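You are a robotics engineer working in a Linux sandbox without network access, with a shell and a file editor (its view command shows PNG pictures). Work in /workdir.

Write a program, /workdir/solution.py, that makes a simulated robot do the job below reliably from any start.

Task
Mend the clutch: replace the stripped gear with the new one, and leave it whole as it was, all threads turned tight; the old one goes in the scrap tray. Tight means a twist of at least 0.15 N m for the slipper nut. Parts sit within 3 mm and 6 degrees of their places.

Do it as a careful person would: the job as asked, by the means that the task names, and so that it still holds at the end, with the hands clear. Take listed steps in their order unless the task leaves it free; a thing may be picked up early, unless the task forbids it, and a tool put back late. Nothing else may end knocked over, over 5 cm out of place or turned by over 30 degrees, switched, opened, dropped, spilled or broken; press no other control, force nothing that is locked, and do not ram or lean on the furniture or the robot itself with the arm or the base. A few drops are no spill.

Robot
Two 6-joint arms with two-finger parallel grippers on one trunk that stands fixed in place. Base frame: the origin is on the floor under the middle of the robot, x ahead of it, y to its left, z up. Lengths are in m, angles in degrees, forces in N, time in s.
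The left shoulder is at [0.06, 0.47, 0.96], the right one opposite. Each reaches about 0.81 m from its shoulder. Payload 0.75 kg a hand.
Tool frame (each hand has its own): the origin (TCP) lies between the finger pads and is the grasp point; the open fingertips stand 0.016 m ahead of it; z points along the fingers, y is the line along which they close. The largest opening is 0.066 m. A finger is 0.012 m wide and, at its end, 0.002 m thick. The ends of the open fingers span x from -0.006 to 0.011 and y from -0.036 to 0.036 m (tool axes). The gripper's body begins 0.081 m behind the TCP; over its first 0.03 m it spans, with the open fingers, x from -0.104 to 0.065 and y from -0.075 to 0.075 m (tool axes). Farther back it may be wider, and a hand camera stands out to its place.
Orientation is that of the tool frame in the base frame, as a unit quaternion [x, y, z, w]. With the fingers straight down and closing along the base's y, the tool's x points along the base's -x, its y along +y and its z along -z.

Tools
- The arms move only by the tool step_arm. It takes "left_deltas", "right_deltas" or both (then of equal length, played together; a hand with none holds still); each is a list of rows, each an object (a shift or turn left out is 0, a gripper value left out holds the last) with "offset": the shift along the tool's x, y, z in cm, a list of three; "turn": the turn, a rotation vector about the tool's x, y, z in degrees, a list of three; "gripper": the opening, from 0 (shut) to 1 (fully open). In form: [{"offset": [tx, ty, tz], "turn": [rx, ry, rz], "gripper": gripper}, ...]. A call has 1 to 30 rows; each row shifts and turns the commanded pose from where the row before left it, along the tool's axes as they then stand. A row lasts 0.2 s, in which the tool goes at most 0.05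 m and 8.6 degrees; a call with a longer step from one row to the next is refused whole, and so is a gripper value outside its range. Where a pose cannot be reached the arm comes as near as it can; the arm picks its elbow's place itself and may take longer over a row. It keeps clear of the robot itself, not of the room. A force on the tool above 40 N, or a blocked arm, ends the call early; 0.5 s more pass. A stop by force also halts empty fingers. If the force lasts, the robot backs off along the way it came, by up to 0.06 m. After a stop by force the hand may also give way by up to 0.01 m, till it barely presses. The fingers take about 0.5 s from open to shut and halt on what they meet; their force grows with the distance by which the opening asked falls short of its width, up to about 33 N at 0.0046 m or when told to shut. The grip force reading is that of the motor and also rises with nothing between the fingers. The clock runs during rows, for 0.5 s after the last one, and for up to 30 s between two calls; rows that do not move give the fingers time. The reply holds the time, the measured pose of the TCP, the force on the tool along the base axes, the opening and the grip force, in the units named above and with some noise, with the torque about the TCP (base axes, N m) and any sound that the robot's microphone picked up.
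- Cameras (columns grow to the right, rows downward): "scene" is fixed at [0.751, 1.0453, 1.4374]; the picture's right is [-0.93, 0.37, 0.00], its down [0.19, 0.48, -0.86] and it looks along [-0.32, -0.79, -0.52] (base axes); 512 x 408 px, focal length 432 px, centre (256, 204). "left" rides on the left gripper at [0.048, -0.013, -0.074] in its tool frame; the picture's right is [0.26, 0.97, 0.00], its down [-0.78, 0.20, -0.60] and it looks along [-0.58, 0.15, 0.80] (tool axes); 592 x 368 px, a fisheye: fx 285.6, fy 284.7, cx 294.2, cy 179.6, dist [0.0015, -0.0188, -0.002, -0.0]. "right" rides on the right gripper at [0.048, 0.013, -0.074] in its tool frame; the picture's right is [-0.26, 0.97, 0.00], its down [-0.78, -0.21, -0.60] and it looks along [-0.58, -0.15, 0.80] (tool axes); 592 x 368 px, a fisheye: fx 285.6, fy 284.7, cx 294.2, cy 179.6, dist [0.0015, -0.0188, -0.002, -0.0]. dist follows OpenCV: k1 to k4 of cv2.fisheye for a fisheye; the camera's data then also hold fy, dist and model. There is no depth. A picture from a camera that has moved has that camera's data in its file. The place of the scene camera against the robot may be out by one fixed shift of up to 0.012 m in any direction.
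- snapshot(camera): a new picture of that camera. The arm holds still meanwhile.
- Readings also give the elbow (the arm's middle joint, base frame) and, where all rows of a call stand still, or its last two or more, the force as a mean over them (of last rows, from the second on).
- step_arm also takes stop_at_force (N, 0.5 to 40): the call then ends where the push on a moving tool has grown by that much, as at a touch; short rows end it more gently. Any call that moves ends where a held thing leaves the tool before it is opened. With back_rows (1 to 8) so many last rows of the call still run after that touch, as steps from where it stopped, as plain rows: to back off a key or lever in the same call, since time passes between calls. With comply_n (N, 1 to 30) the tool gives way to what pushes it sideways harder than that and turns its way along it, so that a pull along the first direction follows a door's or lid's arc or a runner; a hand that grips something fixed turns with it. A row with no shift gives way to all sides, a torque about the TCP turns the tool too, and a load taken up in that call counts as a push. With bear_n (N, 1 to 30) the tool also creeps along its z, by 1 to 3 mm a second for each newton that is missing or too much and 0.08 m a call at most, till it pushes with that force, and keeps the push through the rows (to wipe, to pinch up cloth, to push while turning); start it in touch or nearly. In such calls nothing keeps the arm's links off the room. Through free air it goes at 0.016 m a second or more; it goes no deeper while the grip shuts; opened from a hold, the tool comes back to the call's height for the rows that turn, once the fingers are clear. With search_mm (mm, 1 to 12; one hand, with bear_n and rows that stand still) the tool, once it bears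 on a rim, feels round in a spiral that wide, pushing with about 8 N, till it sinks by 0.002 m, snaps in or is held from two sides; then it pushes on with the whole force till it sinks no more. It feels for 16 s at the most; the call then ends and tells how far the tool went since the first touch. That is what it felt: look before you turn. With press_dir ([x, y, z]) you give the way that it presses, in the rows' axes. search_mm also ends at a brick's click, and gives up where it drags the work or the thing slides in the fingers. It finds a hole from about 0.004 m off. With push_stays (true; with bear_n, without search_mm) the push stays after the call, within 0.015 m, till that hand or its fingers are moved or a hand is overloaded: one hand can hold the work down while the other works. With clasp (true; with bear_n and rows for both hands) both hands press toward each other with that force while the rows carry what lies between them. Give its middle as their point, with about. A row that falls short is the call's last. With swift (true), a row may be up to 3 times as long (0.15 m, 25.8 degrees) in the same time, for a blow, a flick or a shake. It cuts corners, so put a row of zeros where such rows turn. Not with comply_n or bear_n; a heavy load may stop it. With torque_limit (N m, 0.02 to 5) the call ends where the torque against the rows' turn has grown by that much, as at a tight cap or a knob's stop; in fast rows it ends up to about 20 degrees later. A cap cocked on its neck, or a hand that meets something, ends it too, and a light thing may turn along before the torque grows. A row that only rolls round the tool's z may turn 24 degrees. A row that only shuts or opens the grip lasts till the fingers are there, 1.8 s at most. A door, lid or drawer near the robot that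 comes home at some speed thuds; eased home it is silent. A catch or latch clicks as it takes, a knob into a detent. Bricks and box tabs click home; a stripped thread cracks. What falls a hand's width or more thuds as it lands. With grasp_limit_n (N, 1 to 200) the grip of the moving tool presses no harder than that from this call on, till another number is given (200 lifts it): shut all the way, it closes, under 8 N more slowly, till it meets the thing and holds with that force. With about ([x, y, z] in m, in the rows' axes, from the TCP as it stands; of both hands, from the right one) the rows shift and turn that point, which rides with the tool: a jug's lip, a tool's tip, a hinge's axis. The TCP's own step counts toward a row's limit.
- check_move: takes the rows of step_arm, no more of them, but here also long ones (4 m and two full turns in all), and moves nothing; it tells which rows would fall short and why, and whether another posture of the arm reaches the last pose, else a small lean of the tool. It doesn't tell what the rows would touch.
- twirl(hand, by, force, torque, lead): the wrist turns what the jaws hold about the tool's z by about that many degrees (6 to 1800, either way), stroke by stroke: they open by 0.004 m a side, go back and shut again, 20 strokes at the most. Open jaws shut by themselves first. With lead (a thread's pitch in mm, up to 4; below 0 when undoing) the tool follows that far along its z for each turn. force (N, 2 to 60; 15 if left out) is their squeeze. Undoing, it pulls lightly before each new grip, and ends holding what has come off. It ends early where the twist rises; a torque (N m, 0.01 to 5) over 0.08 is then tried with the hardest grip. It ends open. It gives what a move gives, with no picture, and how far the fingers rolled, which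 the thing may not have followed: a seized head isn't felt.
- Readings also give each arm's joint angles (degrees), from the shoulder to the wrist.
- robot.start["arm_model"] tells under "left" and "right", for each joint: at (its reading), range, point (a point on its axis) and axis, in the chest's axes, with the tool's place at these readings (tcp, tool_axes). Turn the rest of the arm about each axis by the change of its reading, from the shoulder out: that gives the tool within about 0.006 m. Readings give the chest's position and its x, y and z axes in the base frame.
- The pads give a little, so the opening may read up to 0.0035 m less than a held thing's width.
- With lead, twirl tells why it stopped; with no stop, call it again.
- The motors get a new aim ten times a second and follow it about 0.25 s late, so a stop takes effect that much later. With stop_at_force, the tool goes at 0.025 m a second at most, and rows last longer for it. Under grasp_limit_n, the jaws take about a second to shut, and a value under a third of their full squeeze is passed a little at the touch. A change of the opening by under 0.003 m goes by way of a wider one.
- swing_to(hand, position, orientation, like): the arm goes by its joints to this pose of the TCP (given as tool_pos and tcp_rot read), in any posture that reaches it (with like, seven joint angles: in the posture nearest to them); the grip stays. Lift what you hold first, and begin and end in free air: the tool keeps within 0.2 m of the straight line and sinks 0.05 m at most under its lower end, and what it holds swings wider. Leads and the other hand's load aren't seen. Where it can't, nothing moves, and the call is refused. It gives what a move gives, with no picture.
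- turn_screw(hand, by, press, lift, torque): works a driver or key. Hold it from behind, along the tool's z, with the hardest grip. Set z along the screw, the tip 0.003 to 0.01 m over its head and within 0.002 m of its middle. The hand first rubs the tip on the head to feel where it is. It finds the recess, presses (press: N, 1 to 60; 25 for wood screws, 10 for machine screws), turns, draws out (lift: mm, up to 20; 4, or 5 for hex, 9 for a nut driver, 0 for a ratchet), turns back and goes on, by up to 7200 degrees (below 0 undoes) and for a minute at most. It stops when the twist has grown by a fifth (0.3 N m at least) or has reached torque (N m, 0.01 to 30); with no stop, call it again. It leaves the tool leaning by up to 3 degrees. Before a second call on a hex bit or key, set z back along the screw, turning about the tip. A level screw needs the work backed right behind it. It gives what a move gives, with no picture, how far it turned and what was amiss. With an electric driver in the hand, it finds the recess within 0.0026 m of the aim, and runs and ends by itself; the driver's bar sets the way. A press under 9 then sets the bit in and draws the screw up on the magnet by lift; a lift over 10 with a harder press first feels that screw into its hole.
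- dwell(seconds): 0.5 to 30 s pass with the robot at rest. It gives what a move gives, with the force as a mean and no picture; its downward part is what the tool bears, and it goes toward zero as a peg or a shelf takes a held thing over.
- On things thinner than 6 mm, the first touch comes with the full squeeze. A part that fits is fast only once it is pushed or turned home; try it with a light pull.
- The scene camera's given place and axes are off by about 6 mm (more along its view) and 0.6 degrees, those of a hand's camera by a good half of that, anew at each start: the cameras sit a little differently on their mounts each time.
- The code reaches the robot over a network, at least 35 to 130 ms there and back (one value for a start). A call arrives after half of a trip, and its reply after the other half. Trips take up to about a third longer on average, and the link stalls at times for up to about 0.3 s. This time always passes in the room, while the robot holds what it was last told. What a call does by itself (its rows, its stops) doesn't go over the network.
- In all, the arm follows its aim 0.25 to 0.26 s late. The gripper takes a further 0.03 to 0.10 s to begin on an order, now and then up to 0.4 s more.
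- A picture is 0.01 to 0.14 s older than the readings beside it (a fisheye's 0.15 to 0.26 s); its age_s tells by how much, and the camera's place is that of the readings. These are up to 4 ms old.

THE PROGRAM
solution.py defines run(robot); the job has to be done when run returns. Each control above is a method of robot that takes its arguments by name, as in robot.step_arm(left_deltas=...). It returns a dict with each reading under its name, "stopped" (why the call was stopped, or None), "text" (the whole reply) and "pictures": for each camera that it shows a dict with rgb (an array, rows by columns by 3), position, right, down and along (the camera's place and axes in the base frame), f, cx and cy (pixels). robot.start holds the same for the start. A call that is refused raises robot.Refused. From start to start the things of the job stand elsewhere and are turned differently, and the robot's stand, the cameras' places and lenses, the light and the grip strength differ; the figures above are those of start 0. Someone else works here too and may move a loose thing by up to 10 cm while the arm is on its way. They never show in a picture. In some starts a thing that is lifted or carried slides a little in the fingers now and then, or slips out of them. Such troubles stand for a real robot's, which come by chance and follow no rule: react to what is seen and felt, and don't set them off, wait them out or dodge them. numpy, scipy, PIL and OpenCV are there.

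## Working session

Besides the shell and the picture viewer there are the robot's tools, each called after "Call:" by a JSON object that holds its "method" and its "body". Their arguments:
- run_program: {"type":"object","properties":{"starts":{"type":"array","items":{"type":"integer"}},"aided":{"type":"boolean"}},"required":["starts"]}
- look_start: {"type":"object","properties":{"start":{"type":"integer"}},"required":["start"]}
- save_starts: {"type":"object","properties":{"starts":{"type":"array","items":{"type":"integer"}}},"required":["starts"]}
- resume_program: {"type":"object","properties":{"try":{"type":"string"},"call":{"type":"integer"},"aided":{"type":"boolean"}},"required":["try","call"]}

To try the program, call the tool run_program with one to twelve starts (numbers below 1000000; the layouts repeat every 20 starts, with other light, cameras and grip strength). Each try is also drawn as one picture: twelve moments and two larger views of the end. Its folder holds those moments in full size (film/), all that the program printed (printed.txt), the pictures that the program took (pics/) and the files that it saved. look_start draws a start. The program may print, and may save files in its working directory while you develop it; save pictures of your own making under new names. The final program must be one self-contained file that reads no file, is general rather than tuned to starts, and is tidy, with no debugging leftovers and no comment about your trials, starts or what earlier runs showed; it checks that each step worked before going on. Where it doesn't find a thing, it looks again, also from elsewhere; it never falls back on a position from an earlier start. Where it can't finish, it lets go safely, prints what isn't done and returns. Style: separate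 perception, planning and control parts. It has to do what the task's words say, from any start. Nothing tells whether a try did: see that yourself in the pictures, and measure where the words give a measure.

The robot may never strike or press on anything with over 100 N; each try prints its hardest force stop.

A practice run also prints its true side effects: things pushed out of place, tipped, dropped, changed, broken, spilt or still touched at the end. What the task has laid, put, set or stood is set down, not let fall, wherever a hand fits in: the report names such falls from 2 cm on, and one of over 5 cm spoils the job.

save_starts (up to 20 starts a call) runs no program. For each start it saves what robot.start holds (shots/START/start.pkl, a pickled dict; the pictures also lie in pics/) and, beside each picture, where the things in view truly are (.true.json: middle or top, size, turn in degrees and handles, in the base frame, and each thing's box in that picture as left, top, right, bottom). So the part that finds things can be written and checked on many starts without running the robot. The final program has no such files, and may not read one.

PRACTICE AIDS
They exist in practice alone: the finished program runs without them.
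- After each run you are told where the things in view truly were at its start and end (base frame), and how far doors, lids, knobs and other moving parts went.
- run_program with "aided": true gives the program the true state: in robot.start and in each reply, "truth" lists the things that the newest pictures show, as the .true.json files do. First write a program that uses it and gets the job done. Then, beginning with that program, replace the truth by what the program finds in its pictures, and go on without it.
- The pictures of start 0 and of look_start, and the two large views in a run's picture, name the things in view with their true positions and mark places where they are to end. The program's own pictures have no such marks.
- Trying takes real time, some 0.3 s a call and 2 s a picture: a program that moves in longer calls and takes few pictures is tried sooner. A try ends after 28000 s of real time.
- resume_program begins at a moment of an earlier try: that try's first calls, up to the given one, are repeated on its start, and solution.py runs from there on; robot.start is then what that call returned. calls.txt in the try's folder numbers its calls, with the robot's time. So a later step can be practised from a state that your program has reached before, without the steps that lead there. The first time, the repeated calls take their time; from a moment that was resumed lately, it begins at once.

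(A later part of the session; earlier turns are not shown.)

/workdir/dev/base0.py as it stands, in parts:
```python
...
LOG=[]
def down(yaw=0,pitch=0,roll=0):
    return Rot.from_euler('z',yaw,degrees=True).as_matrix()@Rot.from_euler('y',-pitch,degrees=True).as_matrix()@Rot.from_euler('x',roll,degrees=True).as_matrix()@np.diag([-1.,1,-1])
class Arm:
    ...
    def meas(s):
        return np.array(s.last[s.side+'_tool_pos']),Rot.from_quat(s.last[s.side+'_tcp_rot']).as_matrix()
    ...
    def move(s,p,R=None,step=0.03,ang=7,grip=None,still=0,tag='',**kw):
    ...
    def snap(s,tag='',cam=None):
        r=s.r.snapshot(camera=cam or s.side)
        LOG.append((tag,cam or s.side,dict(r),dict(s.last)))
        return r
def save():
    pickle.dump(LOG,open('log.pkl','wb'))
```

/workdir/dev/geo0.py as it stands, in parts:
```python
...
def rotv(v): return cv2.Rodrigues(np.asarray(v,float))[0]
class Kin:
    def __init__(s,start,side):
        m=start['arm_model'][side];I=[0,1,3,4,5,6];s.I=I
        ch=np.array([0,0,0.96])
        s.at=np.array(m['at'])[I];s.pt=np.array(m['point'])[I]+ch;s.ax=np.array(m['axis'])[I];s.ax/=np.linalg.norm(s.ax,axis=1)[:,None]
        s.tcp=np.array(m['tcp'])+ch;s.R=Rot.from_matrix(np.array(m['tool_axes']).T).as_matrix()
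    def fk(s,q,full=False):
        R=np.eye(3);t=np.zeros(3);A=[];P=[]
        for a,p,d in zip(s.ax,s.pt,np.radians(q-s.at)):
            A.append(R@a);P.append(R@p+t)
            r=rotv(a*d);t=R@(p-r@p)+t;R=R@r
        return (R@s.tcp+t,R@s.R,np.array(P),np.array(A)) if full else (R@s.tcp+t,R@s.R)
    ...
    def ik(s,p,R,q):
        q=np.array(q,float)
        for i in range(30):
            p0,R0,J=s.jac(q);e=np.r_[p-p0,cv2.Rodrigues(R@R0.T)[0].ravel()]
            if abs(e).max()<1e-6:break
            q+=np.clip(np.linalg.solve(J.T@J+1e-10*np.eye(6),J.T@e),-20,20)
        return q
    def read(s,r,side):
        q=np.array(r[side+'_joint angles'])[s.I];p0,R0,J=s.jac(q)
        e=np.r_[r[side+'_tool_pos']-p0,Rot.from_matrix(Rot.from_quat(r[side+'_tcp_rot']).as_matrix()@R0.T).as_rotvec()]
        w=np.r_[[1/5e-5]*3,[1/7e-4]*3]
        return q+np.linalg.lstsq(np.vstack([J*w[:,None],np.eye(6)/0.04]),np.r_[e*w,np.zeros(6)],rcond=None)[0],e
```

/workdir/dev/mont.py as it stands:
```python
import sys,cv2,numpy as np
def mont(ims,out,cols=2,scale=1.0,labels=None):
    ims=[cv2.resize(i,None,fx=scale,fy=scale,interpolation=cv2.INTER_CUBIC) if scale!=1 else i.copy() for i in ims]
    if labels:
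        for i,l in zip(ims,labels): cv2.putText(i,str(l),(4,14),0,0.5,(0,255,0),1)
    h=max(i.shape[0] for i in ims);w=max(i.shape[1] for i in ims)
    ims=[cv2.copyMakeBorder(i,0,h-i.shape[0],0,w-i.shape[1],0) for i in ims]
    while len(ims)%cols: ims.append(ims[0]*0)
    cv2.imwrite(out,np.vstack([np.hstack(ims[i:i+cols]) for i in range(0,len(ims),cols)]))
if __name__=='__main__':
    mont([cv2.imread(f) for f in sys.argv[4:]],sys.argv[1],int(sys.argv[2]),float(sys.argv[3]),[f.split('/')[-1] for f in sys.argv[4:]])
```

```bash
cd /workdir; cat > /tmp/t.py <<'E'
import sys;sys.path.insert(0,'dev')
from geo0 import *;from mont import mont
np.set_printoptions(precision=2,suppress=True,linewidth=200)
ims=[]
D=pickle.load(open(f'runs/005_start19/fr.pkl','rb'))
for d in D[8:31]: print(d[0],round(d[2][0],2),d[3],d[5])
for j in range(6):
    im=np.full((260,660,3),255,np.uint8)
    for g in np.arange(-1,3.1,0.5):
        u=int(200-g*60);cv2.line(im,(0,u),(660,u),(210,210,210))
    for i,b in enumerate(D):
        cv2.circle(im,(4*i,int(200-60*b[2][j])),1,(255,0,0),-1);cv2.circle(im,(4*i,int(200-60*b[3][j])),1,(0,0,255),-1)
    ims.append(im)
mont(ims,'/tmp/a.png',2)
E
python3 /tmp/t.py
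```

```text
deg 0.3 [ 0.17  0.56 -0.17 -0.13  0.21  0.36] [-1.0, 0.8, -1.0]
deg -0.3 [ 0.02  0.53 -0.03 -0.18 -0.23  0.13] [6.2, -6.2, 2.7]
deg 0.0 [-0.08  0.51  0.04 -0.11 -0.17  0.03] [1.0, -0.8, -0.8]
zero 0.0 [-0.07  0.49  0.04 -0.11 -0.15  0.04] [1.0, -0.5, -0.2]
zero 0.0 [-0.05  0.46  0.05 -0.12 -0.17  0.05] [1.8, -0.3, -0.7]
zero 0.0 [-0.06  0.45  0.08 -0.12 -0.16  0.05] [2.7, -2.9, 1.2]
zero 0.0 [-0.05  0.44  0.09 -0.1  -0.14  0.05] [3.0, -2.7, 0.9]
zero 0.0 [-0.05  0.43  0.1  -0.1  -0.14  0.05] [2.2, -2.8, 0.0]
zero 0.0 [-0.05  0.43  0.11 -0.12 -0.18  0.05] [2.2, -1.9, 0.4]
zero 0.0 [-0.05  0.4   0.12 -0.14 -0.21  0.05] [3.0, -1.9, 1.1]
zero 0.0 [-0.04  0.4   0.13 -0.13 -0.2   0.06] [2.1, -1.3, 0.2]
tiny 0.0 [-0.03  0.39  0.15 -0.13 -0.2   0.06] [2.3, -1.5, 0.3]
tiny 0.01 [-0.01  0.37  0.16 -0.14 -0.21  0.12] [2.4, -1.6, 0.3]
tiny 0.0 [-0.01  0.36  0.16 -0.14 -0.21  0.12] [-0.2, 1.0, -0.8]
tiny 0.01 [-0.01  0.35  0.13 -0.13 -0.2   0.12] [-0.2, 0.2, 0.1]
tiny 0.0 [ 0.02  0.32  0.13 -0.13 -0.18  0.13] [-0.8, 0.3, -0.2]
tiny 0.01 [ 0.02  0.34  0.05 -0.13 -0.1   0.13] [-1.3, 1.6, -1.8]
tiny 0.0 [ 0.02  0.34  0.02 -0.12 -0.09  0.14] [-0.6, 0.7, -0.9]
tiny 0.01 [ 0.02  0.32  0.03 -0.09 -0.13  0.13] [-0.6, 0.0, -1.5]
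tiny 0.0 [-0.01  0.35 -0.   -0.1  -0.16  0.12] [-0.9, 1.4, -0.2]
tiny 0.01 [-0.    0.36 -0.06 -0.09 -0.13  0.12] [-0.8, 1.4, -1.3]
tiny 0.0 [-0.    0.37 -0.11 -0.09 -0.08  0.12] [-4.4, 3.8, -2.4]
tiny 0.01 [ 0.    0.34 -0.16 -0.09 -0.01  0.13] [0.1, 0.1, 0.8]
```

View /tmp/a.png

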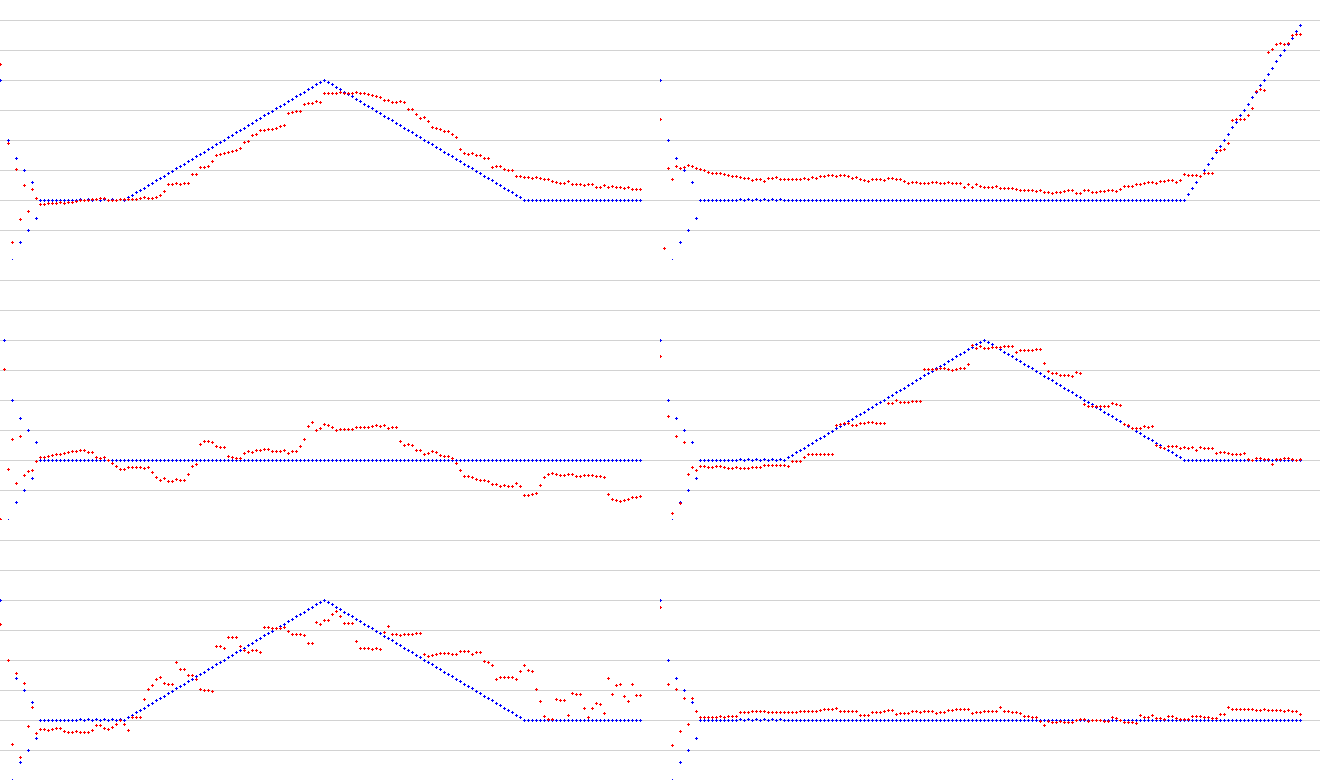

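```bash
cd /workdir; cat > dev/ex0.py <<'E'
np.set_printoptions(precision=2,suppress=True,linewidth=200)
DQ=np.array([0.46,-0.19,0.09,-2.49,1.32,-2.88]);OO=np.array([0.318,0.16,0.85])+np.array([-2.9,3.8,2.0])*1e-3
class X(Arm):
    def __init__(s,robot):
        Arm.__init__(s,robot,'left');s.K=Kin(robot.start,'left');s.show=lambda t:None
    def q(s): return s.K.read(s.last,'left')[0]
    def true(s):
        p,R=s.K.fk(s.q()+DQ);return (p-OO)*1000,R
    def goto(s,p,R,n=0,tol=0.4,**kw):
        qt=s.K.ik(OO+np.array(p)*1e-3,R,s.q())-DQ
        d=np.array([0.3,0.6,0.5,0.25,0.2,0.3]);b=np.array([-0.1,-0.25,0,0.4,-0.1,-0.1]);I=np.zeros(6)
        for i in range(n+1):
            e=qt-s.q()
            if i:
                ee=s.true()[0]-p
                if np.hypot(*ee[:2])<tol and abs(ee[2])<2*tol:break
                I=I*0.9+0.3*e
            s.move(*s.K.fk(qt+b+I+np.clip(2*e,-d,d)),**kw)
        print('goto',np.array(p,float),i,'err',s.true()[0]-p,s.last['left_ft_force'],s.last['left_opening'],s.last['stopped'] or '')
    def grip(s,w,**kw):
        s.move(s.p,grip=w/66,still=4,**kw);print('grip',w,s.last['left_opening'],s.last['left_grip_force'],s.true()[0])
    def look(s,tag):
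        r=s.snap(tag)
        print(tag,[(t['name'][-6:],np.round((np.array(t['centre'])-[0.318,0.16,0.85])*1000).astype(int).tolist(),t['yaw'],t['tilt']) for t in r['truth'] if t['name'] in('slipper nut','spring retainer','slipper spring','pressure plate','stripped gear')])
    def sync(s,r):
        s.last=r;s.p,s.R=s.meas()
        print({k:v for k,v in r.items() if k not in('text','truth','pictures') and not k.startswith(('right','chest'))},s.true()[0])
E
cat dev/base0.py dev/geo0.py dev/ex0.py > solution.py; cat >> solution.py <<'E'
def run(robot):
  try:
    LOG.append(('start','left',dict(robot.start),dict(robot.start)))
    L=X(robot);R=down(-50)
    L.goto([0,0,240],down(0));L.goto([0,0,150],R,8);L.look('above')
    L.grip(40);L.look('g40')
    L.goto([0,0,120],R,10);L.look('at')
    L.grip(0,grasp_limit_n=15);L.look('held')
    for i in range(8):
        r=robot.twirl(hand='left',by=-360,lead=-1.0,force=30);L.sync(r);L.look('tw')
        if r['left_opening']<0.027:break
  finally:
    save();print('\n'*3000)
E
```

```text
(no output)
```

Call:
{"method": "run_program", "body": {"starts": [0], "aided": true}}

```text
start 0: the program ran to its end; ended at 357 s after 30 calls; force stops 0; side effects: slip plate is still touched; slip nut is still touched; picture: runs/006_start0/film.png
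truly, at the start (base frame, m): new gear middle [0.405, -0.009, 0.854], turned 28.0 degrees; pressure plate middle [0.318, 0.16, 0.925], turned -90.0 degrees; slipper spring middle [0.318, 0.16, 0.938], turned -90.0 degrees; slipper nut middle [0.318, 0.16, 0.958], turned -90.0 degrees; stripped gear middle [0.318, 0.16, 0.915], turned -90.0 degrees; scrap tray top [0.288, -0.122, 0.854], turned -76.0 degrees; steering wheel middle [0.516, 0.306, 1.002], turned to 0.0 degrees (shut 0.0, open 35.0); steering trim knob middle [0.557, 0.318, 1.043], turned to -0.0 degrees (shut -90.0, open 90.0); transmitter power switch middle [0.557, 0.367, 1.042], slid to 0.0 (shut 0.0, open 0.008); radio transmitter middle [0.56, 0.332, 0.966], turned -90.0 degrees; throttle trigger middle [0.56, 0.359, 0.951], turned to -0.0 degrees (shut 0.0, open 24.0); gearbox middle [0.328, 0.16, 0.906], turned -90.0 degrees; yellow-ringed spare front wheel middle [0.51, 0.2, 0.867], turned -90.0 degrees; clutch leaflet middle [0.335, 0.569, 0.983], turned -92.0 degrees; truing lever middle [0.576, 0.053, 1.005], turned to -0.0 degrees (shut 0.0, open 28.0); truer arbor middle [0.583, 0.03, 0.92], turned to -0.0 degrees (shut 0.0, open 360.0)
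truly, at the end (base frame, m): new gear middle [0.405, -0.009, 0.854], turned 28.0 degrees; pressure plate middle [0.318, 0.156, 0.925], turned 53.0 degrees; slipper spring middle [0.318, 0.156, 0.938], turned 40.0 degrees; spring retainer middle [0.318, 0.156, 0.949], turned 40.0 degrees; slipper nut middle [0.318, 0.156, 0.959], turned -78.0 degrees; stripped gear middle [0.318, 0.156, 0.915], turned 47.0 degrees; scrap tray top [0.288, -0.122, 0.854], turned -76.0 degrees; gearbox middle [0.327, 0.161, 0.906], turned -62.0 degrees; yellow-ringed spare front wheel middle [0.51, 0.2, 0.867], turned -90.0 degrees; steering wheel middle [0.516, 0.306, 1.002], turned to 0.0 degrees (shut 0.0, open 35.0); truing lever middle [0.576, 0.053, 1.005], turned to -0.0 degrees (shut 0.0, open 28.0); scrap tray middle [0.288, -0.122, 0.86], turned -76.0 degrees; truer arbor middle [0.583, 0.03, 0.92], turned to -0.0 degrees (shut 0.0, open 360.0); radio transmitter middle [0.56, 0.332, 0.966], turned -90.0 degrees; steering trim knob middle [0.557, 0.318, 1.043], turned to -0.0 degrees (shut -90.0, open 90.0); throttle trigger middle [0.56, 0.359, 0.951], turned to -0.0 degrees (shut 0.0, open 24.0)
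truly, parts that move: steering wheel turns from 0 (shut) to 35 (open) degrees: 0 at the start, 0 to 0 on the way, 0 at the end; steering trim knob turns from -90 (shut) to 90 (open) degrees: -0 at the start, -0 to -0 on the way, -0 at the end; transmitter power switch slides from 0 (shut) to 8 (open) mm: 0 at the start, 0 to 0 on the way, 0 at the end; throttle trigger turns from 0 (shut) to 24 (open) degrees: -0 at the start, -0 to -0 on the way, -0 at the end; truing lever turns from 0 (shut) to 28 (open) degrees: -0 at the start, -0 to -0 on the way, -0 at the end; truer arbor turns from 0 (shut) to 360 (open) degrees: -0 at the start, -0 to -0 on the way, -0 at the end; truer switch slides from 0 (shut) to 12 (open) mm: 0 at the start, 0 to 0 on the way, 0 at the end
```

```bash
cd /workdir; D=$(ls -d runs/* | tail -1); grep . $D/printed.txt; cat $D/calls.txt | tail -5 | cut -c1-200; F=($(ls $D/pics/*_left.png)); python3 dev/mont.py /tmp/a.png 3 1 ${F[@]:1:6}
```

```text
goto [  0.   0. 240.] 0 err [-2.44 -0.94 -1.48] [-3.9, 6.7, -3.9] 0.066 
goto [  0.   0. 150.] 5 err [-0.08  0.02 -0.16] [0.3, -1.6, -0.5] 0.066 
above [(' plate', [0, 0, 75], -90.0, 0), ('er nut', [0, 0, 108], -90.0, 0), ('d gear', [0, 0, 65], -90.0, 0)]
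grip 40 0.04 0.0 [ -0.84   0.6  150.05]
g40 [(' plate', [0, 0, 75], -90.0, 0), ('er nut', [0, 0, 108], -90.0, 0), ('d gear', [0, 0, 65], -90.0, 0)]
goto [  0.   0. 120.] 6 err [-0.27  0.04 -0.54] [0.8, -1.7, -0.2] 0.04 
at [(' plate', [0, 0, 75], -90.0, 0), ('spring', [0, 0, 88], -90.0, 0), ('er nut', [0, 0, 108], -90.0, 0), ('d gear', [0, 0, 65], -90.0, 0)]
grip 0 0.0252 12.5 [ -0.67   0.35 119.57]
held [(' plate', [0, 0, 75], -90.0, 0), ('spring', [0, 0, 88], -90.0, 0), ('er nut', [0, 0, 108], -90.0, 0), ('d gear', [0, 0, 65], -90.0, 0)]
{'stopped': None, 'time_s': 89.8, 'left_tool_pos': [0.3163, 0.1539, 0.9652], 'left_tcp_rot': [0.894, -0.447, -0.005, 0.028], 'left_ft_force': [-0.5, 0.8, -0.2], 'left_mean force': [-0.1, 0.26, -0.4], 'left_wrist_torque': [-0.03, -0.03, 0.01], 'left_opening': 0.066, 'left_grip_force': 0.0, 'left_joint angles': [49.4, 10.8, 0.0, 94.4, 3.3, 74.1, 175.4], 'left_elbow': [0.1349, 0.383, 1.2429], 'fingers rolled': -153.0, 'strokes': 5} [  1.71  -2.65 113.8 ]
tw [(' plate', [0, 0, 75], -90.0, 0), ('spring', [0, 0, 88], -90.0, 0), ('er nut', [0, 0, 108], 62.0, 0), ('d gear', [0, 0, 65], -90.0, 0)]
{'stopped': None, 'time_s': 164.6, 'left_tool_pos': [0.3155, 0.1583, 0.9541], 'left_tcp_rot': [0.733, -0.679, -0.006, 0.029], 'left_ft_force': [-2.7, 2.2, -1.0], 'left_mean force': [-1.77, 1.86, -0.97], 'left_wrist_torque': [-0.09, -0.08, 0.04], 'left_opening': 0.066, 'left_grip_force': 0.0, 'left_joint angles': [49.0, 11.3, 0.0, 95.9, 3.6, 73.1, 142.3], 'left_elbow': [0.137, 0.3821, 1.2419], 'fingers rolled': -181.0, 'strokes': 3} [  0.83   1.74 102.75]
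tw [(' plate', [2, -2, 75], -89.0, 0), ('spring', [2, -2, 88], -89.0, 0), ('tainer', [2, -2, 99], -89.0, 0), ('er nut', [1, -2, 109], -120.0, 0), ('d gear', [2, -2, 65], -89.0, 0)]
{'stopped': None, 'time_s': 229.1, 'left_tool_pos': [0.3155, 0.155, 0.9455], 'left_tcp_rot': [0.765, -0.643, -0.006, 0.037], 'left_ft_force': [-0.4, -0.3, 0.6], 'left_mean force': [-0.03, -0.13, 1.16], 'left_wrist_torque': [-0.01, -0.02, -0.03], 'left_opening': 0.066, 'left_grip_force': 0.0, 'left_joint angles': [48.8, 12.1, 0.0, 96.6, 4.5, 71.3, 147.3], 'left_elbow': [0.14, 0.3789, 1.2409], 'fingers rolled': -1.0, 'strokes': 2} [ 0.69 -1.6  93.99]
tw [(' plate', [1, -3, 75], -89.0, 0), ('spring', [1, -3, 88], -89.0, 0), ('tainer', [1, -3, 99], -89.0, 0), ('er nut', [1, -2, 109], -124.0, 0), ('d gear', [2, -2, 65], -89.0, 0)]
{'stopped': None, 'time_s': 291.2, 'left_tool_pos': [0.316, 0.1541, 0.9292], 'left_tcp_rot': [0.901, -0.431, -0.024, 0.039], 'left_ft_force': [1.7, -1.6, 0.9], 'left_mean force': [1.94, -1.7, 0.88], 'left_wrist_torque': [-0.03, -0.1, 0.0], 'left_opening': 0.066, 'left_grip_force': 0.1, 'left_joint angles': [48.5, 13.8, 0.0, 97.4, 5.5, 69.6, 175.3], 'left_elbow': [0.146, 0.3729, 1.2368], 'fingers rolled': -3.0, 'strokes': 3} [ 1.   -2.56 77.68]
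tw [(' plate', [1, -2, 75], -89.0, 0), ('spring', [1, -2, 88], -89.0, 0), ('tainer', [1, -2, 99], -89.0, 0), ('er nut', [1, -2, 109], -124.0, 0), ('d gear', [1, -2, 65], -89.0, 0)]
{'stopped': 'the force on the tool changed by as much as was asked; the commanded pose is now the measured one', 'time_s': 333.3, 'left_tool_pos': [0.3191, 0.1528, 0.9395], 'left_tcp_rot': [0.843, -0.535, -0.028, 0.046], 'left_ft_force': [-0.6, 1.5, -0.7], 'left_wrist_torque': [0.0, -0.05, 0.0], 'left_opening': 0.066, 'left_grip_force': 0.0, 'left_joint angles': [47.8, 14.2, 0.0, 95.0, 6.3, 72.6, 161.0], 'left_elbow': [0.1481, 0.3729, 1.2361], 'fingers rolled': -133.0, 'strokes': 2} [ 4.06 -3.71 87.9 ]
tw [(' plate', [0, -4, 75], 43.0, 0), ('spring', [1, -4, 88], 42.0, 0), ('tainer', [1, -3, 99], 42.0, 0), ('er nut', [0, -3, 109], -82.0, 0), ('d gear', [0, -4, 65], 43.0, 0)]
{'stopped': 'the arm has no room for the strokes', 'time_s': 357.0, 'left_tool_pos': [0.3128, 0.154, 0.9417], 'left_tcp_rot': [0.897, -0.438, -0.039, 0.033], 'left_ft_force': [-0.8, -0.5, 0.5], 'left_wrist_torque': [0.3, -0.26, -0.15], 'left_opening': 0.0177, 'left_grip_force': 32.6, 'left_joint angles': [48.8, 13.8, 0.0, 95.1, 5.5, 73.8, 174.9], 'left_elbow': [0.1451, 0.373, 1.237], 'fingers rolled': -3.0, 'strokes': 3} [-2.   -2.48 90.27]
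tw [(' plate', [0, -4, 75], 53.0, 0), ('spring', [0, -4, 88], 40.0, 0), ('tainer', [0, -4, 99], 40.0, 0), ('er nut', [0, -4, 109], -78.0, 0), ('d gear', [0, -4, 65], 47.0, 0)]
26 291.2 s snapshot
27 333.3 s twirl
28 333.4 s snapshot
29 357.0 s twirl
30 357.1 s snapshot
```

View /tmp/a.png

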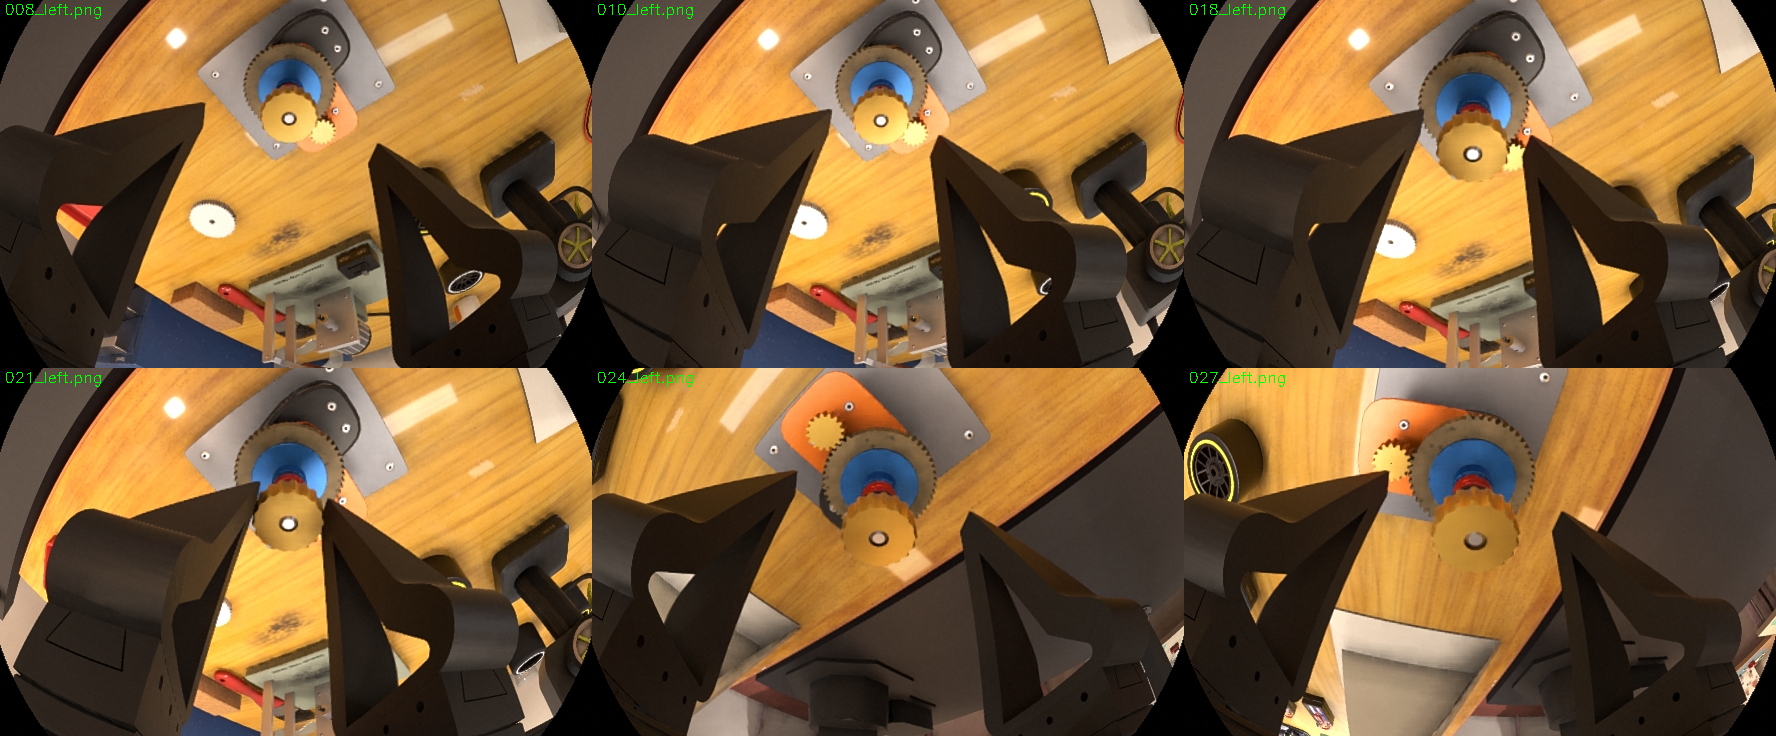

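```bash
cd /workdir; cat >> dev/ex0.py <<'E'
    def roll(s,deg,dz=0,rate=20,**kw):
        n=int(np.ceil(abs(deg)/rate))
        s.last=s.r.step_arm(left_deltas=[{'turn':[0,0,deg/n],'offset':[0,0,dz/n/10]} for i in range(n)],**kw)
        s.p=s.p+s.R[:,2]*dz*1e-3;s.R=s.R@rotv([0,0,np.radians(deg)])
        if s.last['stopped']: s.p,s.R=s.meas()
        print('roll',deg,s.true()[0],'q6',s.last['left_joint angles'][6],s.last['left_ft_force'],s.last['left_wrist_torque'],s.last['left_opening'],s.last['stopped'] or '',{k:v for k,v in s.last.items() if 'sound' in k})
    def Rq(s,q6):
        p,R=s.true();yaw=np.degrees(np.arctan2(-R[1,0],-R[0,0]));return down(yaw+q6-s.q()[5])
E
sed -i "s/'pressure plate','stripped gear')/'pressure plate','stripped gear','gearbox','new gear')/" dev/ex0.py
cat dev/base0.py dev/geo0.py dev/ex0.py > solution.py; cat >> solution.py <<'E'
def run(robot):
  try:
    LOG.append(('start','left',dict(robot.start),dict(robot.start)))
    L=X(robot);R=down(-50)
    L.goto([0,0,240],down(0));L.goto([0,0,150],R,8)
    L.grip(40)
    for i in range(8):
        L.roll(L.q()[5]+160)
        L.goto([0,0,120+0.8*i],L.Rq(-160),12)
        L.grip(0,grasp_limit_n=20)
        if i==0:
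            for k in range(8): L.roll(-2)
            L.roll(-304)
        else: L.roll(-320)
        L.look('tw')
        L.grip(40)
    L.look('end')
  finally:
    save();print('\n'*3000)
E
```

```text
(no output)
```

Call:
{"method": "run_program", "body": {"starts": [0], "aided": true}}

```text
start 0: the program ran to its end; ended at 136 s after 92 calls; force stops 0; side effects: none; picture: runs/007_start0/film.png
truly, at the start (base frame, m): new gear middle [0.405, -0.009, 0.854], turned 28.0 degrees; pressure plate middle [0.318, 0.16, 0.925], turned -90.0 degrees; slipper spring middle [0.318, 0.16, 0.938], turned -90.0 degrees; slipper nut middle [0.318, 0.16, 0.958], turned -90.0 degrees; stripped gear middle [0.318, 0.16, 0.915], turned -90.0 degrees; scrap tray top [0.288, -0.122, 0.854], turned -76.0 degrees; steering wheel middle [0.516, 0.306, 1.002], turned to 0.0 degrees (shut 0.0, open 35.0); steering trim knob middle [0.557, 0.318, 1.043], turned to -0.0 degrees (shut -90.0, open 90.0); transmitter power switch middle [0.557, 0.367, 1.042], slid to 0.0 (shut 0.0, open 0.008); radio transmitter middle [0.56, 0.332, 0.966], turned -90.0 degrees; throttle trigger middle [0.56, 0.359, 0.951], turned to -0.0 degrees (shut 0.0, open 24.0); gearbox middle [0.328, 0.16, 0.906], turned -90.0 degrees; yellow-ringed spare front wheel middle [0.51, 0.2, 0.867], turned -90.0 degrees; clutch leaflet middle [0.335, 0.569, 0.983], turned -92.0 degrees; truing lever middle [0.576, 0.053, 1.005], turned to -0.0 degrees (shut 0.0, open 28.0); truer arbor middle [0.583, 0.03, 0.92], turned to -0.0 degrees (shut 0.0, open 360.0)
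truly, at the end (base frame, m): new gear middle [0.405, -0.009, 0.854], turned 28.0 degrees; pressure plate middle [0.318, 0.16, 0.925], turned -90.0 degrees; slipper spring middle [0.318, 0.16, 0.938], turned -90.0 degrees; spring retainer middle [0.318, 0.16, 0.949], turned -90.0 degrees; slipper nut middle [0.318, 0.16, 0.964], turned -65.0 degrees; stripped gear middle [0.318, 0.16, 0.915], turned -90.0 degrees; scrap tray top [0.288, -0.122, 0.854], turned -76.0 degrees; gearbox middle [0.328, 0.16, 0.906], turned -90.0 degrees; yellow-ringed spare front wheel middle [0.51, 0.2, 0.867], turned -90.0 degrees; steering wheel middle [0.516, 0.306, 1.002], turned to 0.0 degrees (shut 0.0, open 35.0); truing lever middle [0.576, 0.053, 1.005], turned to -0.0 degrees (shut 0.0, open 28.0); steering trim knob middle [0.557, 0.318, 1.043], turned to -0.0 degrees (shut -90.0, open 90.0); radio transmitter middle [0.56, 0.332, 0.966], turned -90.0 degrees; truer arbor middle [0.583, 0.03, 0.92], turned to -0.0 degrees (shut 0.0, open 360.0); scrap tray middle [0.288, -0.122, 0.86], turned -76.0 degrees; throttle trigger middle [0.56, 0.359, 0.951], turned to -0.0 degrees (shut 0.0, open 24.0)
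truly, parts that move: steering wheel turns from 0 (shut) to 35 (open) degrees: 0 at the start, 0 to 0 on the way, 0 at the end; steering trim knob turns from -90 (shut) to 90 (open) degrees: -0 at the start, -0 to -0 on the way, -0 at the end; transmitter power switch slides from 0 (shut) to 8 (open) mm: 0 at the start, 0 to 0 on the way, 0 at the end; throttle trigger turns from 0 (shut) to 24 (open) degrees: -0 at the start, -0 to -0 on the way, -0 at the end; truing lever turns from 0 (shut) to 28 (open) degrees: -0 at the start, -0 to -0 on the way, -0 at the end; truer arbor turns from 0 (shut) to 360 (open) degrees: -0 at the start, -0 to -0 on the way, -0 at the end
```

```bash
cd /workdir; D=$(ls -d runs/* | tail -1); grep . $D/printed.txt | sed "s/('w gear[^)]*)//; s/(' plate[^)]*)//; s/('spring[^)]*)//; s/('d gear[^)]*)//"
```

```text
goto [  0.   0. 240.] 0 err [-2.44 -0.78 -1.37] [-3.9, 6.7, -3.9] 0.066 
goto [  0.   0. 150.] 8 err [-0.35  0.17  0.24] [-3.9, 4.4, -1.9] 0.066 
grip 40 0.04 0.1 [  0.12  -0.61 150.49]
roll 162.93169343338528 [  0.53  -0.9  150.78] q6 -159.2 [-1.7, 0.9, -1.3] [0.07, 0.0, 0.07] 0.04  {}
goto [  0.   0. 120.] 3 err [ 0.34 -0.17 -0.05] [-2.4, 2.3, -2.2] 0.04 
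grip 0 0.0244 18.7 [  0.35  -0.67 120.08]
roll -2 [  0.35  -0.68 120.09] q6 -158.4 [-1.2, 2.8, 0.5] [-0.1, 0.04, -0.18] 0.0244  {}
roll -2 [  0.26  -0.66 120.17] q6 -156.8 [-1.9, 3.2, 0.8] [-0.04, -0.11, -0.2] 0.0244  {}
roll -2 [  0.37  -0.67 120.18] q6 -154.5 [-1.1, 1.5, 0.6] [-0.09, 0.05, -0.19] 0.0244  {}
roll -2 [  0.65  -0.97 120.08] q6 -152.6 [0.0, 0.4, 1.6] [0.13, 0.13, -0.22] 0.0244  {}
roll -2 [  0.66  -0.88 120.08] q6 -150.7 [-2.3, 4.2, -0.5] [-0.2, -0.04, -0.2] 0.0244  {}
roll -2 [  0.65  -0.86 120.09] q6 -149.1 [-3.0, 2.0, 0.3] [0.03, -0.12, -0.21] 0.0244  {}
roll -2 [  0.65  -0.75 120.08] q6 -146.6 [-3.5, 3.8, -0.5] [-0.2, 0.0, -0.19] 0.0244  {}
roll -2 [  0.74  -0.76 120.09] q6 -144.4 [-1.3, 0.8, 0.2] [-0.04, 0.17, -0.12] 0.0244  {}
roll -304 [ -0.21  -0.89 120.67] q6 158.9 [-1.2, 2.8, 0.2] [0.04, 0.09, -0.12] 0.0244  {}
tw [, , , ('er nut', [0, 0, 109], -136.0, 0), , ('earbox', [10, 0, 56], -90.0, 0)]
grip 40 0.0403 0.1 [  0.87  -1.   120.7 ]
roll 319.7878996420127 [  1.63  -2.17 121.04] q6 -159.4 [-0.2, -0.9, 0.4] [0.08, 0.0, 0.06] 0.0403  {}
goto [  0.    0.  120.8] 5 err [ 0.2   0.26 -0.37] [-1.5, 1.3, -1.1] 0.0403 
grip 0 0.0252 18.0 [  0.12  -0.46 120.63]
roll -320 [ -0.05  -0.66 121.25] q6 158.6 [-0.1, 1.3, -0.3] [0.05, 0.04, -0.13] 0.0252  {}
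tw [, , , ('er nut', [0, 0, 110], -176.0, 0), , ('earbox', [10, 0, 56], -90.0, 0)]
grip 40 0.04 0.1 [  0.52  -1.89 121.31]
roll 319.11227969608797 [ -0.26  -1.56 121.71] q6 -158.9 [0.9, -0.7, -1.0] [-0.06, -0.07, 0.07] 0.04  {}
goto [  0.    0.  121.6] 3 err [-0.33 -0.14  0.15] [0.5, -1.0, -1.1] 0.04 
grip 0 0.0247 18.5 [ -0.63  -0.04 121.75]
roll -320 [ -0.14  -0.16 122.56] q6 158.9 [-2.7, 1.9, 0.1] [-0.07, 0.0, -0.15] 0.0244  {}
tw [, , , ('tainer', [0, 0, 99], -90.0, 0), ('er nut', [0, 0, 110], 138.0, 0), , ('earbox', [10, 0, 56], -90.0, 0)]
grip 40 0.0403 0.1 [  0.74   0.58 122.65]
roll 319.3301067072918 [  1.64   1.27 122.3 ] q6 -159.1 [-0.6, -0.5, -0.3] [-0.03, -0.09, 0.03] 0.0403  {}
goto [  0.    0.  122.4] 12 err [ 0.62 -0.36  0.31] [2.7, -2.7, 0.7] 0.0403 
grip 0 0.025 18.7 [  0.43  -0.46 122.71]
roll -320 [ -0.21  -0.76 123.17] q6 159.6 [1.0, -0.5, 1.0] [0.04, 0.13, -0.09] 0.025  {}
tw [, , , ('tainer', [0, 0, 99], -90.0, 0), ('er nut', [0, 0, 111], 99.0, 0), , ('earbox', [10, 0, 56], -90.0, 0)]
grip 40 0.0398 0.0 [ -1.33  -0.11 123.45]
roll 320.08620819776974 [ -1.22  -0.22 123.16] q6 -159.0 [-2.0, 0.9, -0.1] [-0.01, -0.1, 0.03] 0.0398  {}
goto [  0.    0.  123.2] 2 err [-0.25 -0.05 -0.14] [-0.6, -0.3, -0.8] 0.0398 
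grip 0 0.025 18.4 [ -0.74   0.17 123.46]
roll -320 [ -0.17   0.48 124.34] q6 158.7 [-1.8, 2.6, 1.8] [-0.11, 0.0, -0.07] 0.025  {}
tw [, , , ('tainer', [0, 0, 99], -90.0, 0), ('er nut', [0, 0, 112], 58.0, 0), , ('earbox', [10, 0, 56], -90.0, 0)]
grip 40 0.04 0.1 [  0.55   0.36 124.45]
roll 319.51464218201204 [  0.44   0.57 124.55] q6 -159.1 [-1.1, 0.6, -1.3] [-0.01, -0.06, 0.04] 0.04  {}
goto [  0.   0. 124.] 1 err [-0.28 -0.22  0.51] [-0.1, -1.0, -0.2] 0.04 
grip 0 0.0244 19.1 [ -0.16  -0.21 124.53]
roll -320 [ -0.07  -0.15 125.3 ] q6 159.0 [0.0, 0.6, 1.9] [-0.08, -0.08, -0.1] 0.0244  {}
tw [, , , ('tainer', [0, 0, 99], -90.0, 0), ('er nut', [0, 0, 113], 17.0, 0), , ('earbox', [10, 0, 56], -90.0, 0)]
grip 40 0.0403 0.2 [  0.04  -0.14 125.31]
roll 319.675582083841 [  0.61  -0.93 125.08] q6 -159.2 [2.3, -2.4, 1.4] [0.0, 0.04, 0.07] 0.0403  {}
goto [  0.    0.  124.8] 2 err [-0.06  0.27  0.33] [0.3, -1.5, 0.4] 0.0403 
grip 0 0.025 18.6 [ -0.56   0.2  125.13]
roll -320 [ -0.46   0.18 125.71] q6 158.9 [0.1, 0.8, 1.1] [0.11, -0.01, -0.08] 0.025  {}
tw [, , , ('tainer', [0, 0, 99], -90.0, 0), ('er nut', [0, 0, 114], -23.0, 0), , ('earbox', [10, 0, 56], -90.0, 0)]
grip 40 0.04 0.1 [ -0.65   0.28 125.73]
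roll 319.41654532242114 [ -0.58  -0.22 125.71] q6 -158.9 [1.5, -0.7, 0.6] [0.06, 0.05, 0.05] 0.04  {}
goto [  0.    0.  125.6] 4 err [0.15 0.28 0.34] [-0.5, 0.5, -0.1] 0.04 
grip 0 0.025 19.3 [ -0.05   0.07 125.95]
roll -320 [ -0.25  -0.12 126.03] q6 159.0 [-0.8, 1.6, 0.4] [0.02, -0.08, -0.09] 0.025  {}
tw [, , , ('tainer', [0, 0, 99], -90.0, 0), ('er nut', [0, 0, 114], -65.0, 0), , ('earbox', [10, 0, 56], -90.0, 0)]
grip 40 0.0398 0.1 [ -0.27  -0.6  125.74]
end [, , , ('tainer', [0, 0, 99], -90.0, 0), ('er nut', [0, 0, 114], -65.0, 0), , ('earbox', [10, 0, 56], -90.0, 0)]
```

```bash
cd /workdir; cat >> dev/ex0.py <<'E'
E
python3 - <<'E'
import pickle
d=pickle.load(open('/workdir/shots/0/start.pkl','rb'))
s=open('/workdir/dev/ex0.py').read()
s="AM0="+repr({'arm_model':d['arm_model']})+"\n"+s.replace("Kin(robot.start,'left')","Kin(AM0,'left')")
open('/workdir/dev/ex0.py','w').write(s)
E
cat dev/base0.py dev/geo0.py dev/ex0.py > solution.py; cat >> solution.py <<'E'
def run(robot):
  try:
    LOG.append(('start','left',dict(robot.start),dict(robot.start)))
    print(list(robot.start))
    L=X(robot);R=down(-90)
    L.roll(L.q()[5]+40)
    for name,zb,w,spot in [('nut',108.7,25,(100,-60)),('ret',95,17,(100,-10)),('spring',81,14,(100,40)),('plate',69,35,(100,95)),('gear',61,53,(-20,-130))]:
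        z=zb+16+(1.5 if name!='plate' else 0.7)
        L.goto([0,0,150],R,2);L.grip(min(w+16,66));L.look(name+' above')
        L.goto([0,0,z+6],R,3);L.goto([0,0,z],R,10)
        L.grip(0,grasp_limit_n=20);L.look(name+' gripped')
        for zz in np.linspace(z,140,int((140-z)/12)+2)[1:]: L.goto([0,0,zz],R,0,step=0.003)
        L.look(name+' lifted')
        L.goto([0,0,160],R);L.goto([*spot,160],R);L.look(name+' carried')
        L.goto([*spot,35],R,2);L.goto([*spot,z-zb],R,3,step=0.003);L.look(name+' down')
        if name=='ret': L.snap('scene','scene')
        L.grip(min(w+16,66));L.goto([*spot,60],R);L.look(name+' parked');L.goto([*spot,160],R)
    L.grip(66)
    L.goto([0,0,150],R,2);L.look('bare')
    L.goto([-20,30,150],down(-50),2);L.look('bare')
    L.goto([-50,0,130],down(0,25),2);L.look('bare')
    L.goto([0,0,150],R,2)
  finally:
    save();print('\n'*3000)
E
```

```text
(no output)
```

Call:
{"method": "resume_program", "body": {"try": "007_start0", "call": 91, "aided": true}}

```text
start 0: the program ran to its end; ended at 343 s after 199 calls; force stops 0; side effects: none; picture: runs/008_start0/film.png
truly, at the start (base frame, m): new gear middle [0.405, -0.009, 0.854], turned 28.0 degrees; pressure plate middle [0.318, 0.16, 0.925], turned -90.0 degrees; slipper spring middle [0.318, 0.16, 0.938], turned -90.0 degrees; slipper nut middle [0.318, 0.16, 0.958], turned -90.0 degrees; stripped gear middle [0.318, 0.16, 0.915], turned -90.0 degrees; scrap tray top [0.288, -0.122, 0.854], turned -76.0 degrees; steering wheel middle [0.516, 0.306, 1.002], turned to 0.0 degrees (shut 0.0, open 35.0); steering trim knob middle [0.557, 0.318, 1.043], turned to -0.0 degrees (shut -90.0, open 90.0); transmitter power switch middle [0.557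, 0.367, 1.042], slid to 0.0 (shut 0.0, open 0.008); radio transmitter middle [0.56, 0.332, 0.966], turned -90.0 degrees; throttle trigger middle [0.56, 0.359, 0.951], turned to -0.0 degrees (shut 0.0, open 24.0); gearbox middle [0.328, 0.16, 0.906], turned -90.0 degrees; yellow-ringed spare front wheel middle [0.51, 0.2, 0.867], turned -90.0 degrees; clutch leaflet middle [0.335, 0.569, 0.983], turned -92.0 degrees; truing lever middle [0.576, 0.053, 1.005], turned to -0.0 degrees (shut 0.0, open 28.0); truer arbor middle [0.583, 0.03, 0.92], turned to -0.0 degrees (shut 0.0, open 360.0)
truly, at the end (base frame, m): new gear middle [0.405, -0.009, 0.854], turned 28.0 degrees; pressure plate middle [0.419, 0.253, 0.856], turned -90.0 degrees; slipper spring middle [0.418, 0.201, 0.857], turned -90.0 degrees; spring retainer middle [0.416, 0.15, 0.854], turned -90.0 degrees; slipper nut middle [0.418, 0.099, 0.855], turned -63.0 degrees; stripped gear middle [0.311, 0.164, 0.915], turned -101.0 degrees; scrap tray top [0.288, -0.122, 0.854], turned -76.0 degrees; gearbox middle [0.321, 0.163, 0.906], turned -93.0 degrees; yellow-ringed spare front wheel middle [0.51, 0.2, 0.867], turned -90.0 degrees; steering wheel middle [0.516, 0.306, 1.002], turned to 0.0 degrees (shut 0.0, open 35.0); truer switch middle [0.544, 0.104, 0.89], slid to 0.0 (shut 0.0, open 0.012); truing lever middle [0.576, 0.053, 1.005], turned to -0.0 degrees (shut 0.0, open 28.0); steering trim knob middle [0.557, 0.318, 1.043], turned to -0.0 degrees (shut -90.0, open 90.0); radio transmitter middle [0.56, 0.332, 0.966], turned -90.0 degrees; truer arbor middle [0.583, 0.03, 0.92], turned to -0.0 degrees (shut 0.0, open 360.0); throttle trigger middle [0.56, 0.359, 0.951], turned to -0.0 degrees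 (shut 0.0, open 24.0)
truly, parts that move: steering wheel turns from 0 (shut) to 35 (open) degrees: 0 at the start, 0 to 0 on the way, 0 at the end; steering trim knob turns from -90 (shut) to 90 (open) degrees: -0 at the start, -0 to -0 on the way, -0 at the end; transmitter power switch slides from 0 (shut) to 8 (open) mm: 0 at the start, 0 to 0 on the way, 0 at the end; throttle trigger turns from 0 (shut) to 24 (open) degrees: -0 at the start, -0 to -0 on the way, -0 at the end; truing lever turns from 0 (shut) to 28 (open) degrees: -0 at the start, -0 to -0 on the way, -0 at the end; truer arbor turns from 0 (shut) to 360 (open) degrees: -0 at the start, -0 to -0 on the way, -0 at the end; truer switch slides from 0 (shut) to 12 (open) mm: 0 at the start, 0 to 0 on the way, 0 at the end
```

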